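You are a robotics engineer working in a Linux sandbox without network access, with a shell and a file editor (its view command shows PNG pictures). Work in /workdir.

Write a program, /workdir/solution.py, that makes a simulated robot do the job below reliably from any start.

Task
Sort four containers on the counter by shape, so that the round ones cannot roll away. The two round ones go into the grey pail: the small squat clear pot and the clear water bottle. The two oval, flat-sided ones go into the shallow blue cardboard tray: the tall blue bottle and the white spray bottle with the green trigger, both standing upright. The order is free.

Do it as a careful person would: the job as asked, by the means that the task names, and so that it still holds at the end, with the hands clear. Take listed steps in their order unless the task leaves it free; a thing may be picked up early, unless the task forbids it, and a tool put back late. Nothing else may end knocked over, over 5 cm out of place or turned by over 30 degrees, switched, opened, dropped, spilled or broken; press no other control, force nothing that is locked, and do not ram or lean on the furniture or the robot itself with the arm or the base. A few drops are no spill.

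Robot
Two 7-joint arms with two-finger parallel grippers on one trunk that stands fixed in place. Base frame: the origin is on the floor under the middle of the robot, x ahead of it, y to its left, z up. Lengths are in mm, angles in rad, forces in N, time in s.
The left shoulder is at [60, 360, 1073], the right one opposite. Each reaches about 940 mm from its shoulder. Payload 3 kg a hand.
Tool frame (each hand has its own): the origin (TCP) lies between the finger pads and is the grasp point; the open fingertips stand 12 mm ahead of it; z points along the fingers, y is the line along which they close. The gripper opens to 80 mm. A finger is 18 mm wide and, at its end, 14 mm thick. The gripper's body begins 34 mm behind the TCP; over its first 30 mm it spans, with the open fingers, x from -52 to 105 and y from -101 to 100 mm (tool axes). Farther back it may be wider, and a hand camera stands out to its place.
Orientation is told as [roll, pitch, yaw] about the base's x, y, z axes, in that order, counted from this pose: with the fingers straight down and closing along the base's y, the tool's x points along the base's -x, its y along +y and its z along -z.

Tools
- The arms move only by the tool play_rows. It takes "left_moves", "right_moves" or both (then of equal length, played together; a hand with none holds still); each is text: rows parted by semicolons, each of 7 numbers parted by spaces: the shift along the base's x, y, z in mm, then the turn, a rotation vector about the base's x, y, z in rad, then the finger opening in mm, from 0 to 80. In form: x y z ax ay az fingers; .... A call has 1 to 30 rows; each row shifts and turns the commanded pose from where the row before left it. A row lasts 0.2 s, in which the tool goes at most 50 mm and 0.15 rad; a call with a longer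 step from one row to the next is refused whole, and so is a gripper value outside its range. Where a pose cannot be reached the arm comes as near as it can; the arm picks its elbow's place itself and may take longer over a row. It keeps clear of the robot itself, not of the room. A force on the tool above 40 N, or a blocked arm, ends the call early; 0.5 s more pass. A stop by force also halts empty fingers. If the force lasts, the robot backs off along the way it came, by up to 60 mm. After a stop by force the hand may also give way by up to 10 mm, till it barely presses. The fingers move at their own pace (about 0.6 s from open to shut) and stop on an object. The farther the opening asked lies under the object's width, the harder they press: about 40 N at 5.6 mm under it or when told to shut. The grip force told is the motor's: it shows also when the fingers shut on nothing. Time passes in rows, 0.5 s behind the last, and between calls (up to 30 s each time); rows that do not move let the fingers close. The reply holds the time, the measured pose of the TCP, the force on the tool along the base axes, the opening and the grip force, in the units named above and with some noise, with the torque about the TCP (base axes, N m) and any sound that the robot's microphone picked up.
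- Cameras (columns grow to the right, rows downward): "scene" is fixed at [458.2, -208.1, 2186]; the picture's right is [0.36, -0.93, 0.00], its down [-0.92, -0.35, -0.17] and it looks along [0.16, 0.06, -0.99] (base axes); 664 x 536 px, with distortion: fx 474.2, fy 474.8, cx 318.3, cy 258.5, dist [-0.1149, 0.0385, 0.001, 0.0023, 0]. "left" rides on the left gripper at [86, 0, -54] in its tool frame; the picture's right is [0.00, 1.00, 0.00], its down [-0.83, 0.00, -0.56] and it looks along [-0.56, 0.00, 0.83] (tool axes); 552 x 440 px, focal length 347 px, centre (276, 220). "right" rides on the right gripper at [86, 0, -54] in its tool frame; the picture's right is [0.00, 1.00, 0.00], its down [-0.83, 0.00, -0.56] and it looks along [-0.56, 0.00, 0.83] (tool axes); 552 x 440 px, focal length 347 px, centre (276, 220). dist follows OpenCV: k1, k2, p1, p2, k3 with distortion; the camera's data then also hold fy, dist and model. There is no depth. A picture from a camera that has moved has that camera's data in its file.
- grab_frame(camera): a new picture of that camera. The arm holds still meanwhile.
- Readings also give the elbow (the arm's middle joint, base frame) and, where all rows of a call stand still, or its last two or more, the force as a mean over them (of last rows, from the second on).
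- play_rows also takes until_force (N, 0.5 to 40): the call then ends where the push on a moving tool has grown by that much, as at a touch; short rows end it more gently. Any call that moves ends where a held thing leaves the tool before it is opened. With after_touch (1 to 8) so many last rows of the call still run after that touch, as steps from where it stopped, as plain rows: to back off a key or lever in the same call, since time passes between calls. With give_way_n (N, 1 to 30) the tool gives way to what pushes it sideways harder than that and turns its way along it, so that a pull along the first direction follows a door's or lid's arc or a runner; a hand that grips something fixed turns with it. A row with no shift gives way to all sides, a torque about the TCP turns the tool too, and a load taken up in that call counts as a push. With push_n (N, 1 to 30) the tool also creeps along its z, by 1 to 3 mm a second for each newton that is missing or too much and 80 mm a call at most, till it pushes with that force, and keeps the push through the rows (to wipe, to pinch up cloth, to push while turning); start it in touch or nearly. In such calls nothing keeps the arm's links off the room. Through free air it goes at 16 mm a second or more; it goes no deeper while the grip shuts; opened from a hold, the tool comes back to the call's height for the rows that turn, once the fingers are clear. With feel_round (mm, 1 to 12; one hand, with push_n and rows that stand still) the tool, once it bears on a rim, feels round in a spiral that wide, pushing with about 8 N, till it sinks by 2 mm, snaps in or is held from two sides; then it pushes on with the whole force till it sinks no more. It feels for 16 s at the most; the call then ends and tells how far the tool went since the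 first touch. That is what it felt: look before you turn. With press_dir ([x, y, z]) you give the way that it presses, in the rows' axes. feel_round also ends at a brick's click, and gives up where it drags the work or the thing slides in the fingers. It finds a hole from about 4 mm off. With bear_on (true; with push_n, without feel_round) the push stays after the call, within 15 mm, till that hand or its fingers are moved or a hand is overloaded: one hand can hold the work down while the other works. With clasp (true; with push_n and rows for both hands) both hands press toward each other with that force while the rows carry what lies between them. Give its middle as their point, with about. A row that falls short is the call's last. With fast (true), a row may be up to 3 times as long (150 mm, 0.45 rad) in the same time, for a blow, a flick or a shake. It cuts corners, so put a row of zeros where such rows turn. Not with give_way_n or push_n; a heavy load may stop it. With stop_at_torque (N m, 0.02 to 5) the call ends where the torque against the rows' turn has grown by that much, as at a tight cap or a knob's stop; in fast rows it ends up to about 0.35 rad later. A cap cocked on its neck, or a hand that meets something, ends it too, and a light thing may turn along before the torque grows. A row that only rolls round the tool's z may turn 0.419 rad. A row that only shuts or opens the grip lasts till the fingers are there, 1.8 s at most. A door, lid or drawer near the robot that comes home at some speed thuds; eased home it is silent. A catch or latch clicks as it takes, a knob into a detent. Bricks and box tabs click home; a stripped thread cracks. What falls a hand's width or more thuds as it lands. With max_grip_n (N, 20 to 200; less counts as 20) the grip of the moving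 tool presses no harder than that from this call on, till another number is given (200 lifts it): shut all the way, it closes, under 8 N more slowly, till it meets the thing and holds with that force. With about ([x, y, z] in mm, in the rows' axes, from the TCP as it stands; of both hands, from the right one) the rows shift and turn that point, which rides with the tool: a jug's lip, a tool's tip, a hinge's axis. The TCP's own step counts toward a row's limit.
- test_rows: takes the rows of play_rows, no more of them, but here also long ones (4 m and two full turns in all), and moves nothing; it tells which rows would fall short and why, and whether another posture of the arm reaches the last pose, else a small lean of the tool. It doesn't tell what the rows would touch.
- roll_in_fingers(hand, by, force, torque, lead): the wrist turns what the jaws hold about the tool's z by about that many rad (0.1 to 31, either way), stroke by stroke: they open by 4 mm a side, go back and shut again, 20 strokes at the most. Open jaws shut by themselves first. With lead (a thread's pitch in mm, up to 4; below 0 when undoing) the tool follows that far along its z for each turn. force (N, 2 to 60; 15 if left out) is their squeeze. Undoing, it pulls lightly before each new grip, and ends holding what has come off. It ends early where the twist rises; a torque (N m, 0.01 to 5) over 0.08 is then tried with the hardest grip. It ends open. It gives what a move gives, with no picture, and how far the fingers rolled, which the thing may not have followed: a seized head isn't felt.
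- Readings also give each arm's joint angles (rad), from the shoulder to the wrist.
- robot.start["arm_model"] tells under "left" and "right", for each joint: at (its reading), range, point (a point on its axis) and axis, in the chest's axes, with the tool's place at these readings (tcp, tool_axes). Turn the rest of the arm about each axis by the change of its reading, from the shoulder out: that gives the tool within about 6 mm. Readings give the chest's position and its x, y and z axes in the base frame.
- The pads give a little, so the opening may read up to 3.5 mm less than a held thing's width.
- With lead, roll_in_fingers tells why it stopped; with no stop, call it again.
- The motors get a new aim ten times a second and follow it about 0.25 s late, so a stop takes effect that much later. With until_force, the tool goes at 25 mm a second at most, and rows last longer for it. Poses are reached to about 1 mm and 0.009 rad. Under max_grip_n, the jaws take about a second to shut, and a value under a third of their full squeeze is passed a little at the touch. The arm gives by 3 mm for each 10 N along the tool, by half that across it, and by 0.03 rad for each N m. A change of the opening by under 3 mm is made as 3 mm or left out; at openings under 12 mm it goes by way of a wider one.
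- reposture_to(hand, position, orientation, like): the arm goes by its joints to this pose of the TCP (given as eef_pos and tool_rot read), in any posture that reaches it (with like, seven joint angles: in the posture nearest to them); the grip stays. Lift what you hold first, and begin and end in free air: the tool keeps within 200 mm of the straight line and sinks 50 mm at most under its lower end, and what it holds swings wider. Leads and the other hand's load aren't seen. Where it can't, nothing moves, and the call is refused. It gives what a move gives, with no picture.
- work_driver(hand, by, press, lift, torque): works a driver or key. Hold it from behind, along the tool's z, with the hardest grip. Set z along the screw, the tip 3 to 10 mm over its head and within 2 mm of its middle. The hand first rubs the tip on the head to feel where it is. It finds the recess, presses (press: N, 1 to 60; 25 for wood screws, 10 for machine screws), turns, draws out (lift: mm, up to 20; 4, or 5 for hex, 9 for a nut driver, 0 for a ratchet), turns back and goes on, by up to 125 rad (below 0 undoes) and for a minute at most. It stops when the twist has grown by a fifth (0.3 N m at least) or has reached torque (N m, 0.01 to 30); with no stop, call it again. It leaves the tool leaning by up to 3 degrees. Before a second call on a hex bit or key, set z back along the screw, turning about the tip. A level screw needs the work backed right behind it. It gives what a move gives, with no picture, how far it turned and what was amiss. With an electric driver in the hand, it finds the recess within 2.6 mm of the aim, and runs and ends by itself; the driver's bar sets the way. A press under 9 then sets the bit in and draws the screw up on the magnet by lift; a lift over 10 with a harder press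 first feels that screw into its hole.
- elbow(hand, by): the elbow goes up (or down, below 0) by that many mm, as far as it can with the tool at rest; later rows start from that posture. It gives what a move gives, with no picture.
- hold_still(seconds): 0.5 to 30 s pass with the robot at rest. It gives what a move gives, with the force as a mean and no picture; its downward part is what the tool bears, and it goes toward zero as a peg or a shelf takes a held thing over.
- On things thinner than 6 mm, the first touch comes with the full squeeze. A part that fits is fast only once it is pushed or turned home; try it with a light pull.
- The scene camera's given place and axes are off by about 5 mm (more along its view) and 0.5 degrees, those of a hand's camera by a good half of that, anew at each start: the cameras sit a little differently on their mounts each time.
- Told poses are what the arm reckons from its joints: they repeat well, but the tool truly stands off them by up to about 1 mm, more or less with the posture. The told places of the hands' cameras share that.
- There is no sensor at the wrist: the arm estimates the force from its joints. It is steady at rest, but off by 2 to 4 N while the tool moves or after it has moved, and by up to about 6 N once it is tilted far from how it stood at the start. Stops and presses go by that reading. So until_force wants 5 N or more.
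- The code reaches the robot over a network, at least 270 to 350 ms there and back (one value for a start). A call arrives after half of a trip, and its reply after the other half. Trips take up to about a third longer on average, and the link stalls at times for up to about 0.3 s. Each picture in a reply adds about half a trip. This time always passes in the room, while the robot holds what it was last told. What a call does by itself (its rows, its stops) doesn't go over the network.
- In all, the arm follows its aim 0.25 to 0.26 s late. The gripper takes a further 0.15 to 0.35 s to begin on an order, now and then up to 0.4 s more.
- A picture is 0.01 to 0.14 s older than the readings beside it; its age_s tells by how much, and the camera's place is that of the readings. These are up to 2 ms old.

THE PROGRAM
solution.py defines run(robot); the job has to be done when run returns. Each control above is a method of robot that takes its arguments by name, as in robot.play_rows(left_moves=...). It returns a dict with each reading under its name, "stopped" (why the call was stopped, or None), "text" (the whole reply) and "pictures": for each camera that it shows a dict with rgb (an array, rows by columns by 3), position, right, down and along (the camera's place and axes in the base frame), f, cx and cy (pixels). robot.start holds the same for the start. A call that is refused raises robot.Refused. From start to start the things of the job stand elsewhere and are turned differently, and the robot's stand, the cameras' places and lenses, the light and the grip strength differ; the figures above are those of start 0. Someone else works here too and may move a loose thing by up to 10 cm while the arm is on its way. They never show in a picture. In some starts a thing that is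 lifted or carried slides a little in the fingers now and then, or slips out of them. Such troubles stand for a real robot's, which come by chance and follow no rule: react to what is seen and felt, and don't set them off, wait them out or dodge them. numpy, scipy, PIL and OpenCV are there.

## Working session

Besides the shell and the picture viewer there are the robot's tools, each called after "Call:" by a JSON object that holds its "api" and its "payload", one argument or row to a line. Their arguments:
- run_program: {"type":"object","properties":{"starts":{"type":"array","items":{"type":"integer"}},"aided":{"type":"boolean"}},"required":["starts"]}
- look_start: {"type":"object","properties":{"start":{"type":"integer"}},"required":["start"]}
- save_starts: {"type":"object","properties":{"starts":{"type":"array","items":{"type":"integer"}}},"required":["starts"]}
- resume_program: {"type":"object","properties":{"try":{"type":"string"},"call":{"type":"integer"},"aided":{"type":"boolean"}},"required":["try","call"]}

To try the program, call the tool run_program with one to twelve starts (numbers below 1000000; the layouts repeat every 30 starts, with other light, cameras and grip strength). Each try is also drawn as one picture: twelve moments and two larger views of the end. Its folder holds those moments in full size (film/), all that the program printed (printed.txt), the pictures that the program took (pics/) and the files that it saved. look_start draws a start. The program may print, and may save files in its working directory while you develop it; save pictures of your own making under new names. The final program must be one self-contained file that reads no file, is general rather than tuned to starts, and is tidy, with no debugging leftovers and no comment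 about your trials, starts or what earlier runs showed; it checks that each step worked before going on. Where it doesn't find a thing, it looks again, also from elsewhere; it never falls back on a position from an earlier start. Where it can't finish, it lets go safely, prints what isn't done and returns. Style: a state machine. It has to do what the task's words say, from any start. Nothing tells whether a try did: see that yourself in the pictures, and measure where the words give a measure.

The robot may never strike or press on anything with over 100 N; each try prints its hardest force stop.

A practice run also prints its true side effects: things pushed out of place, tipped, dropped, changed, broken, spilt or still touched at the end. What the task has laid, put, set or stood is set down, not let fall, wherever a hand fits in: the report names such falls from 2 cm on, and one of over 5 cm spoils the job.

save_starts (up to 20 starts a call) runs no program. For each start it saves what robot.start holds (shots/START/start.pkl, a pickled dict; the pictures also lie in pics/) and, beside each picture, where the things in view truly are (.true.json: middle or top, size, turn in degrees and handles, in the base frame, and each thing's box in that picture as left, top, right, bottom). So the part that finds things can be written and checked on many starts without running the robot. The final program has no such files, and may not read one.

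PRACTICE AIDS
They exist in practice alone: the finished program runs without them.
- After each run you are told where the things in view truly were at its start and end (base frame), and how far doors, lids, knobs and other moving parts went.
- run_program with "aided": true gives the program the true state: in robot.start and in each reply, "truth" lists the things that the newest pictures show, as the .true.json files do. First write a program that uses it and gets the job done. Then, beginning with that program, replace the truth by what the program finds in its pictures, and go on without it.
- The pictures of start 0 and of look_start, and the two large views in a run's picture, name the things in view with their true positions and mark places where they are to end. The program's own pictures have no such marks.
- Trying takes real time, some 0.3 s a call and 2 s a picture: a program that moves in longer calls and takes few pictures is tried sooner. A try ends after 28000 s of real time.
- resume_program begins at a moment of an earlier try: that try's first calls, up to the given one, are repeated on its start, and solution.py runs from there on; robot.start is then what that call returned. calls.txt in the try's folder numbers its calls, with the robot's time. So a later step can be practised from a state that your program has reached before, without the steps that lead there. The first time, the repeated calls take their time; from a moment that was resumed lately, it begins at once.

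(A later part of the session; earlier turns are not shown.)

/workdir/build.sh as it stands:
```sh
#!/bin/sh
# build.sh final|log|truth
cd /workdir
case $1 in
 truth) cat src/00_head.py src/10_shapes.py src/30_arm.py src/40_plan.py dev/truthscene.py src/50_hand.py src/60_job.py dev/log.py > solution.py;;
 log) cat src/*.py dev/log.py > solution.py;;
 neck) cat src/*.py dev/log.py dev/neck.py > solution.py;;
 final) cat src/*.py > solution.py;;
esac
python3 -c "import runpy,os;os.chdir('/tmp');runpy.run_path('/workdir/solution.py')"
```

View /workdir/view/pail_039_0.png

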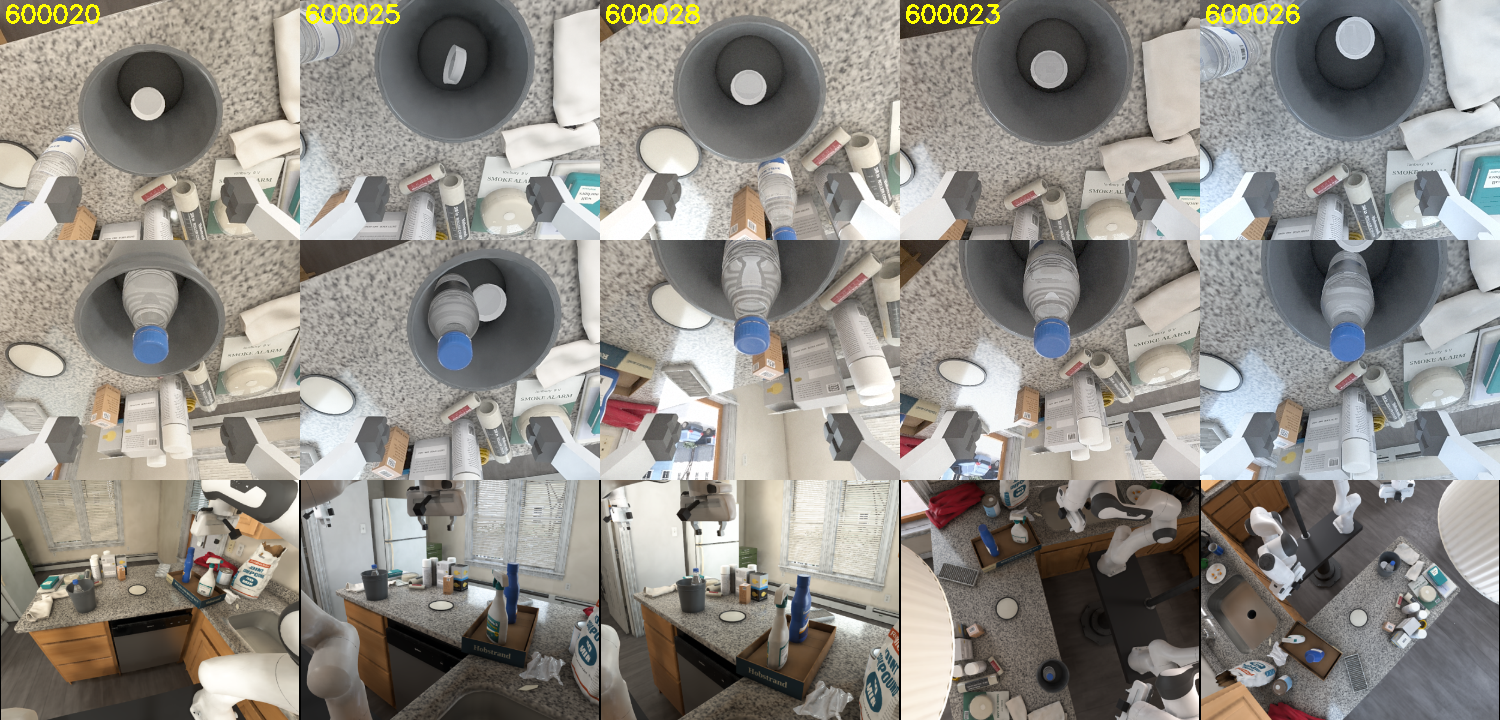

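```bash
cd /workdir; python3 - <<'E'
import cv2,numpy as np,glob
def tile(s,n,run='039'):
    p=glob.glob(f'runs/{run}_start6000{s}/pics/{n:03d}_*.png')[0]
    im=cv2.resize(cv2.imread(p),(250,200)); cv2.putText(im,f'{s}:{n}',(4,18),0,0.6,(0,0,255),2); return im
rows=[[(23,21),(23,24),(23,35),(26,88),(26,100),(26,104)],[(28,58),(28,86),(28,91),(28,94),(27,100),(27,102)]]
cv2.imwrite('view/events_039.png',np.vstack([np.hstack([tile(*t) for t in r]) for r in rows]))
E
grep -n "" runs/039_start600026/calls.txt | sed -n 68,80p | cut -d: -f2 | tr '\n' ';'; echo; sed -n 14,26p runs/039_start600023/calls.txt | tr '\n' ';'
```

```text
68 142.8 s grab_frame;69 145.7 s play_rows;70 146.0 s grab_frame;71 148.4 s play_rows;72 150.1 s play_rows;73 151.7 s play_rows;74 153.8 s play_rows;75 159.3 s play_rows;76 159.7 s grab_frame;77 160.3 s grab_frame;78 171.7 s play_rows;79 172.0 s grab_frame;80 175.6 s play_rows;
14 37.2 s grab_frame;15 40.0 s play_rows;16 40.3 s grab_frame;17 42.6 s play_rows;18 44.4 s play_rows;19 44.7 s grab_frame;20 48.5 s play_rows;21 50.1 s play_rows;22 51.9 s play_rows;23 54.6 s play_rows;24 54.9 s grab_frame;25 55.4 s grab_frame;26 63.0 s play_rows;
```

View /workdir/view/events_039.png

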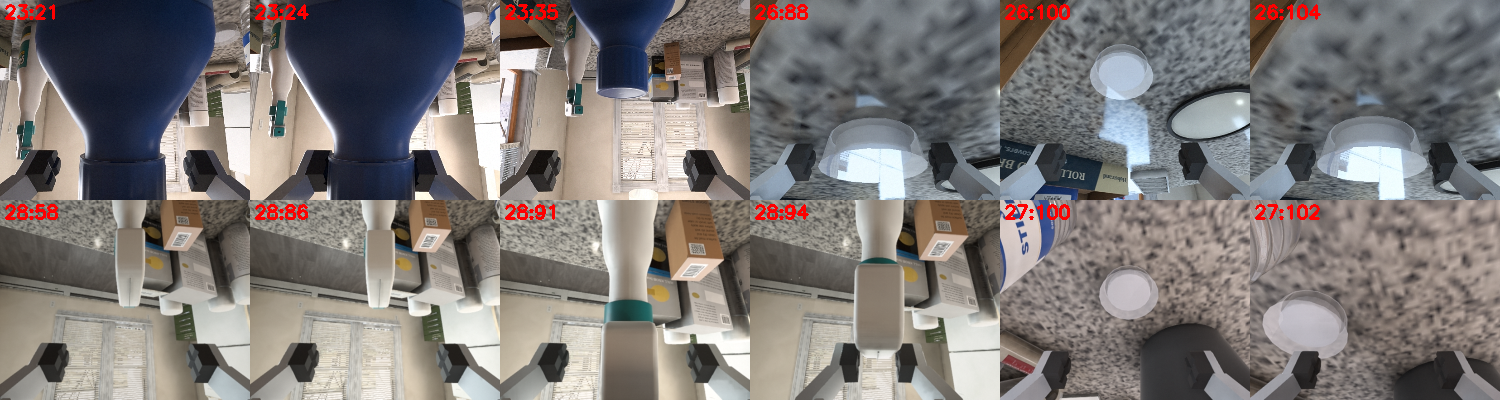

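```bash
cd /workdir; ./build.sh log
```

```text
(no output)
```

Call:
{"api": "run_program", "payload": {
  "starts": [58,88,118,148],
  "aided": true
}}

```text
start 58: the program ran to its end; ended at 280 s after 130 calls; force stops 0; side effects: none; picture: runs/040_start58/film.png
truly, at the start (base frame, mm): spray bottle middle [888.0, -200.0, 1050.0], turned -157.0 degrees; painting set box top [655.0, -600.0, 918.0], turned -169.0 degrees; fabric softener middle [582.0, -321.0, 1046.0], turned 9.0 degrees; touch-up pot middle [597.0, -205.0, 925.0], turned -78.0 degrees; water bottle middle [834.0, 41.0, 1021.0], turned -80.0 degrees; lid middle [582.0, -321.0, 1163.0], turned 9.0 degrees
truly, at the end (base frame, mm): spray bottle middle [531.0, -616.0, 1086.0], turned -163.0 degrees; painting set box top [655.0, -600.0, 918.0], turned -169.0 degrees; fabric softener middle [726.0, -576.0, 1083.0], turned 13.0 degrees; water bottle middle [606.0, 102.0, 1025.0], turned -90.0 degrees; spray bottle trigger middle [566.0, -606.0, 1177.0], turned to -0.0 degrees (shut 0.0, open 20.0); lid middle [726.0, -576.0, 1200.0], turned 13.0 degrees; lid middle [606.0, 102.0, 1129.0], turned -90.0 degrees
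truly, parts that move: spray bottle trigger turns from 0 (shut) to 20 (open) degrees: -0 at the start, -0 to -0 on the way, -0 at the end; dishwasher rinse button slides from 0 (shut) to 3 (open) mm: -0 at the start, -0 to -0 on the way, -0 at the end; dishwasher start button slides from 0 (shut) to 3 (open) mm: -0 at the start, -0 to -0 on the way, -0 at the end; dishwasher cancel button slides from 0 (shut) to 3 (open) mm: -0 at the start, -0 to -0 on the way, -0 at the end; peninsula top drawer slides from 0 (shut) to 400 (open) mm: 0 at the start, 0 to 0 on the way, 0 at the end
Done: the pot and the water bottle are in the pail, the two oval bottles stand in the tray.
 | blR11 acgydrv | spR22 acgydrv | clL14 acgydrv | waL23 acgydrv []
{'cl': ([30.0, -12.0, 14.0], 0), 'wa': ([-29.0, 16.0, 110.0], 0)}

start 88: the program ran to its end; ended at 241 s after 118 calls; force stops 0; side effects: none; picture: runs/040_start88/film.png
truly, at the start (base frame, mm): spray bottle middle [888.0, -200.0, 1050.0], turned -157.0 degrees; painting set box top [655.0, -600.0, 918.0], turned -169.0 degrees; fabric softener middle [582.0, -321.0, 1046.0], turned 9.0 degrees; touch-up pot middle [597.0, -205.0, 925.0], turned -78.0 degrees; water bottle middle [834.0, 41.0, 1021.0], turned -80.0 degrees; lid middle [582.0, -321.0, 1163.0], turned 9.0 degrees; paint pail middle [648.0, 77.0, 998.0], turned 20.0 degrees; lid middle [834.0, 41.0, 1125.0], turned -80.0 degrees
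truly, at the end (base frame, mm): spray bottle middle [537.0, -614.0, 1087.0], turned -163.0 degrees; painting set box top [655.0, -600.0, 918.0], turned -169.0 degrees; fabric softener middle [733.0, -579.0, 1083.0], turned 13.0 degrees; water bottle middle [624.0, 103.0, 1025.0], turned -82.0 degrees; spray bottle trigger middle [572.0, -603.0, 1177.0], turned to -0.0 degrees (shut 0.0, open 20.0); lid middle [733.0, -579.0, 1200.0], turned 13.0 degrees; lid middle [624.0, 103.0, 1129.0], turned -82.0 degrees
truly, parts that move: spray bottle trigger turns from 0 (shut) to 20 (open) degrees: -0 at the start, -0 to -0 on the way, -0 at the end; dishwasher rinse button slides from 0 (shut) to 3 (open) mm: -0 at the start, -0 to -0 on the way, -0 at the end; dishwasher start button slides from 0 (shut) to 3 (open) mm: -0 at the start, -0 to -0 on the way, -0 at the end; dishwasher cancel button slides from 0 (shut) to 3 (open) mm: -0 at the start, -0 to -0 on the way, -0 at the end; peninsula top drawer slides from 0 (shut) to 400 (open) mm: 0 at the start, 0 to 0 on the way, 0 at the end
Done: the pot and the water bottle are in the pail, the two oval bottles stand in the tray.
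 | blR12 acgydrv | spR22 acgydrv | clL14 acgydrv | waL29 acgydrv []
{'cl': ([25.0, -19.0, 14.0], 0), 'wa': ([-22.0, 24.0, 110.0], 0)}

start 118: the program ran to its end; ended at 240 s after 115 calls; force stops 0; side effects: none; picture: runs/040_start118/film.png
truly, at the start (base frame, mm): spray bottle middle [888.0, -200.0, 1050.0], turned -157.0 degrees; painting set box top [655.0, -600.0, 918.0], turned -169.0 degrees; fabric softener middle [582.0, -321.0, 1046.0], turned 9.0 degrees; touch-up pot middle [597.0, -205.0, 925.0], turned -78.0 degrees; water bottle middle [834.0, 41.0, 1021.0], turned -80.0 degrees; lid middle [582.0, -321.0, 1163.0], turned 9.0 degrees
truly, at the end (base frame, mm): spray bottle middle [535.0, -616.0, 1087.0], turned -148.0 degrees; painting set box top [655.0, -600.0, 918.0], turned -169.0 degrees; fabric softener middle [733.0, -583.0, 1083.0], turned 12.0 degrees; water bottle middle [672.0, 65.0, 1045.0], turned -81.0 degrees; spray bottle trigger middle [567.0, -596.0, 1177.0], turned to -0.0 degrees (shut 0.0, open 20.0); lid middle [733.0, -583.0, 1200.0], turned 12.0 degrees
truly, parts that move: spray bottle trigger turns from 0 (shut) to 20 (open) degrees: -0 at the start, -0 to -0 on the way, -0 at the end; dishwasher rinse button slides from 0 (shut) to 3 (open) mm: -0 at the start, -0 to -0 on the way, -0 at the end; dishwasher start button slides from 0 (shut) to 3 (open) mm: -0 at the start, -0 to -0 on the way, -0 at the end; dishwasher cancel button slides from 0 (shut) to 3 (open) mm: -0 at the start, -0 to -0 on the way, -0 at the end; peninsula top drawer slides from 0 (shut) to 400 (open) mm: 0 at the start, 0 to 0 on the way, 0 at the end
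Done: the pot and the water bottle are in the pail, the two oval bottles stand in the tray.
 | blR12 acgydrv | spR22 acgydrv | clL14 acgydrv | waL16 acgydrv []
{'cl': ([18.0, -7.0, 14.0], 0), 'wa': ([24.0, -12.0, 130.0], 0)}

start 148: the program ran to its end; ended at 261 s after 124 calls; force stops 0; side effects: none; picture: runs/040_start148/film.png
truly, at the start (base frame, mm): spray bottle middle [888.0, -200.0, 1050.0], turned -157.0 degrees; painting set box top [655.0, -600.0, 918.0], turned -169.0 degrees; fabric softener middle [582.0, -321.0, 1046.0], turned 9.0 degrees; touch-up pot middle [597.0, -205.0, 925.0], turned -78.0 degrees; water bottle middle [834.0, 41.0, 1021.0], turned -80.0 degrees; lid middle [582.0, -321.0, 1163.0], turned 9.0 degrees; paint pail middle [648.0, 77.0, 998.0], turned 20.0 degrees
truly, at the end (base frame, mm): spray bottle middle [532.0, -615.0, 1087.0], turned -163.0 degrees; painting set box top [655.0, -600.0, 918.0], turned -169.0 degrees; fabric softener middle [728.0, -578.0, 1083.0], turned 12.0 degrees; water bottle middle [622.0, 109.0, 1025.0], turned -89.0 degrees; spray bottle trigger middle [567.0, -604.0, 1177.0], turned to -0.0 degrees (shut 0.0, open 20.0); lid middle [728.0, -578.0, 1200.0], turned 12.0 degrees; lid middle [622.0, 109.0, 1129.0], turned -89.0 degrees
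truly, parts that move: spray bottle trigger turns from 0 (shut) to 20 (open) degrees: -0 at the start, -0 to -0 on the way, -0 at the end; dishwasher rinse button slides from 0 (shut) to 3 (open) mm: -0 at the start, -0 to -0 on the way, -0 at the end; dishwasher start button slides from 0 (shut) to 3 (open) mm: -0 at the start, -0 to -0 on the way, -0 at the end; dishwasher cancel button slides from 0 (shut) to 3 (open) mm: -0 at the start, -0 to -0 on the way, -0 at the end; peninsula top drawer slides from 0 (shut) to 400 (open) mm: 0 at the start, 0 to 0 on the way, 0 at the end
Done: the pot and the water bottle are in the pail, the two oval bottles stand in the tray.
 | blR11 acgydrv | spR22 acgydrv | clL14 acgydrv | waL27 acgydrv []
{'cl': ([23.0, -22.0, 14.0], 0), 'wa': ([-20.0, 27.0, 110.0], 0)}
```

```bash
cd /workdir; cp dev/solution_035.py solution.py; for d in runs/040_start*; do echo $d; grep -A3 "^grip spray" $d/log.txt | grep -v look | cut -c1-150; done
```

```text
runs/040_start118
grip spray bottle tray
   44 t91 right [884.9, -201.3, 1159.5] F [-2.6, -0.7, -0.1] o 23.9 21.5  
   45 t93 right [885.2, -202.0, 1198.3] F [-1.1, -1.7, -10.0] o 23.9 21.2  
      truth spray bottle [ 885. -201.  915.] -> [ 886. -202.  954.] yaw 25 tilt 0
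runs/040_start148
grip spray bottle tray
   50 t109 right [883.7, -202.6, 1159.9] F [2.8, -1.7, -0.7] o 24.0 32.8  
   51 t111 right [883.8, -203.1, 1199.1] F [1.5, -2.1, -9.6] o 24.0 32.8  
      truth spray bottle [ 885. -201.  915.] -> [ 885. -201.  954.] yaw 24 tilt 0
runs/040_start58
grip spray bottle tray
   56 t129 right [884.3, -201.8, 1160.1] F [-0.6, -0.3, 1.2] o 24.0 43.5  
   57 t130 right [883.9, -201.3, 1199.3] F [-0.7, -2.5, -5.7] o 24.0 43.9  
      truth spray bottle [ 885. -201.  915.] -> [ 885. -202.  954.] yaw 23 tilt 0
runs/040_start88
grip spray bottle tray
   44 t91 right [882.7, -202.6, 1159.6] F [2.4, 0.9, 0.9] o 24.1 25.4  
   45 t93 right [882.6, -202.2, 1198.9] F [1.0, 1.2, -8.5] o 24.1 25.1  
      truth spray bottle [ 885. -201.  915.] -> [ 885. -201.  954.] yaw 24 tilt 0
```

```bash
cd /workdir; cat > solution.py <<'E'
def run(robot):
    s = robot.start
    print(s.get('stopped'), s.get('left_eef_pos'), s.get('left_opening'), s.get('right_eef_pos'), s.get('right_opening'))
E
```

```text
(no output)
```

Call:
{"api": "resume_program", "payload": {
  "try": "039_start600023",
  "call": 20,
  "aided": true
}}

```text
start 600023: the program ran to its end; ended at 49 s after 0 calls; force stops 0; side effects: none; picture: runs/041_start600023/film.png
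truly, at the start (base frame, mm): spray bottle middle [886.0, -365.0, 1050.0], turned -27.0 degrees; painting set box top [755.0, -600.0, 918.0], turned -169.0 degrees; fabric softener middle [628.0, -201.0, 1046.0], turned -76.0 degrees; touch-up pot middle [811.0, 46.0, 925.0], turned -87.0 degrees; pail grey top [656.0, 269.0, 919.0], turned -3.0 degrees; water bottle middle [721.0, 46.0, 1021.0], turned 74.0 degrees; lid middle [628.0, -201.0, 1163.0], turned -76.0 degrees; lid middle [721.0, 46.0, 1125.0], turned 74.0 degrees; paint pail middle [656.0, 269.0, 998.0], turned -3.0 degrees; spray bottle trigger middle [853.0, -348.0, 1140.0], turned to -0.0 degrees (shut 0.0, open 20.0)
truly, at the end (base frame, mm): spray bottle middle [886.0, -365.0, 1050.0], turned -27.0 degrees; painting set box top [755.0, -600.0, 918.0], turned -169.0 degrees; fabric softener middle [662.0, -268.0, 1049.0], turned -76.0 degrees; touch-up pot middle [811.0, 46.0, 925.0], turned -87.0 degrees; pail grey top [656.0, 269.0, 919.0], turned -3.0 degrees; water bottle middle [721.0, 46.0, 1021.0], turned 74.0 degrees; lid middle [662.0, -276.0, 1166.0], turned -76.0 degrees; spray bottle trigger middle [853.0, -348.0, 1140.0], turned to -0.0 degrees (shut 0.0, open 20.0); paint can lid middle [835.0, -172.0, 918.0], turned -90.0 degrees; lid middle [721.0, 46.0, 1125.0], turned 74.0 degrees; cardboard insert middle [755.0, -600.0, 935.0], turned -169.0 degrees; painting set box middle [755.0, -600.0, 949.0], turned -169.0 degrees
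truly, parts that move: spray bottle trigger turns from 0 (shut) to 20 (open) degrees: -0 at the start, -0 to -0 on the way, -0 at the end; dishwasher rinse button slides from 0 (shut) to 3 (open) mm: -0 at the start, -0 to -0 on the way, -0 at the end
stopped in row 7 (right hand): the held thing left the tool; the commanded pose is now the measured one [430.7, 400.5, 1379.4] 80.1 [689.1, -302.6, 1197.5] 0.0
```

Call:
{"api": "resume_program", "payload": {
  "try": "039_start600026",
  "call": 72,
  "aided": true
}}

```text
start 600026: the program ran to its end; ended at 150 s after 0 calls; force stops 0; side effects: none; picture: runs/042_start600026/film.png
truly, at the start (base frame, mm): spray bottle middle [936.0, -342.0, 1050.0], turned -105.0 degrees; painting set box top [705.0, -650.0, 918.0], turned -169.0 degrees; fabric softener middle [658.0, -414.0, 1046.0], turned 36.0 degrees; touch-up pot middle [614.0, -267.0, 925.0], turned 178.0 degrees; pail grey top [652.0, 226.0, 919.0], turned 7.0 degrees; water bottle middle [593.0, 44.0, 1021.0], turned 44.0 degrees; lid middle [593.0, 44.0, 1125.0], turned 44.0 degrees; lid middle [658.0, -414.0, 1163.0], turned 36.0 degrees; paint pail middle [652.0, 226.0, 998.0], turned 7.0 degrees
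truly, at the end (base frame, mm): spray bottle middle [584.0, -661.0, 1087.0], turned -136.0 degrees; painting set box top [705.0, -650.0, 918.0], turned -169.0 degrees; fabric softener middle [758.0, -632.0, 1083.0], turned 34.0 degrees; touch-up pot middle [609.0, -264.0, 925.0], turned -174.0 degrees; pail grey top [652.0, 226.0, 919.0], turned 7.0 degrees; water bottle middle [593.0, 44.0, 1021.0], turned 44.0 degrees; paint can lid middle [785.0, -222.0, 918.0], turned -90.0 degrees; dishwasher rinse button middle [538.0, -425.0, 755.0], slid to -0.0 (shut 0.0, open 3.0); dishwasher start button middle [538.0, -485.0, 755.0], slid to -0.0 (shut 0.0, open 3.0); lid middle [593.0, 44.0, 1125.0], turned 44.0 degrees; dishwasher cancel button middle [538.0, -545.0, 755.0], slid to -0.0 (shut 0.0, open 3.0); spray bottle trigger middle [610.0, -636.0, 1177.0], turned to -0.0 degrees (shut 0.0, open 20.0); cardboard insert middle [705.0, -650.0, 935.0], turned -169.0 degrees; painting set box middle [705.0, -650.0, 949.0], turned -169.0 degrees; door stop box middle [988.0, -118.0, 974.0], turned -162.0 degrees; lid middle [758.0, -632.0, 1200.0], turned 34.0 degrees
truly, parts that move: spray bottle trigger turns from 0 (shut) to 20 (open) degrees: -0 at the start, -0 to -0 on the way, -0 at the end; dishwasher rinse button slides from 0 (shut) to 3 (open) mm: -0 at the start, -0 to -0 on the way, -0 at the end; dishwasher start button slides from 0 (shut) to 3 (open) mm: -0 at the start, -0 to -0 on the way, -0 at the end; dishwasher cancel button slides from 0 (shut) to 3 (open) mm: -0 at the start, -0 to -0 on the way, -0 at the end
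stopped in row 5 (left hand): the held thing left the tool; the commanded pose is now the measured one [612.8, -267.6, 968.1] 52.4 [430.1, -399.9, 1379.9] 79.6
```

```bash
cd /workdir; ./build.sh final; md5sum solution.py runs/035_start20/solution.py runs/039_start600029/solution.py; grep -ciE "truth|pickle|open\(|debug|trial" solution.py
```

```text
54869f9b30bd94ef249e8d9767950173  solution.py
54869f9b30bd94ef249e8d9767950173  runs/035_start20/solution.py
54869f9b30bd94ef249e8d9767950173  runs/039_start600029/solution.py
0
```

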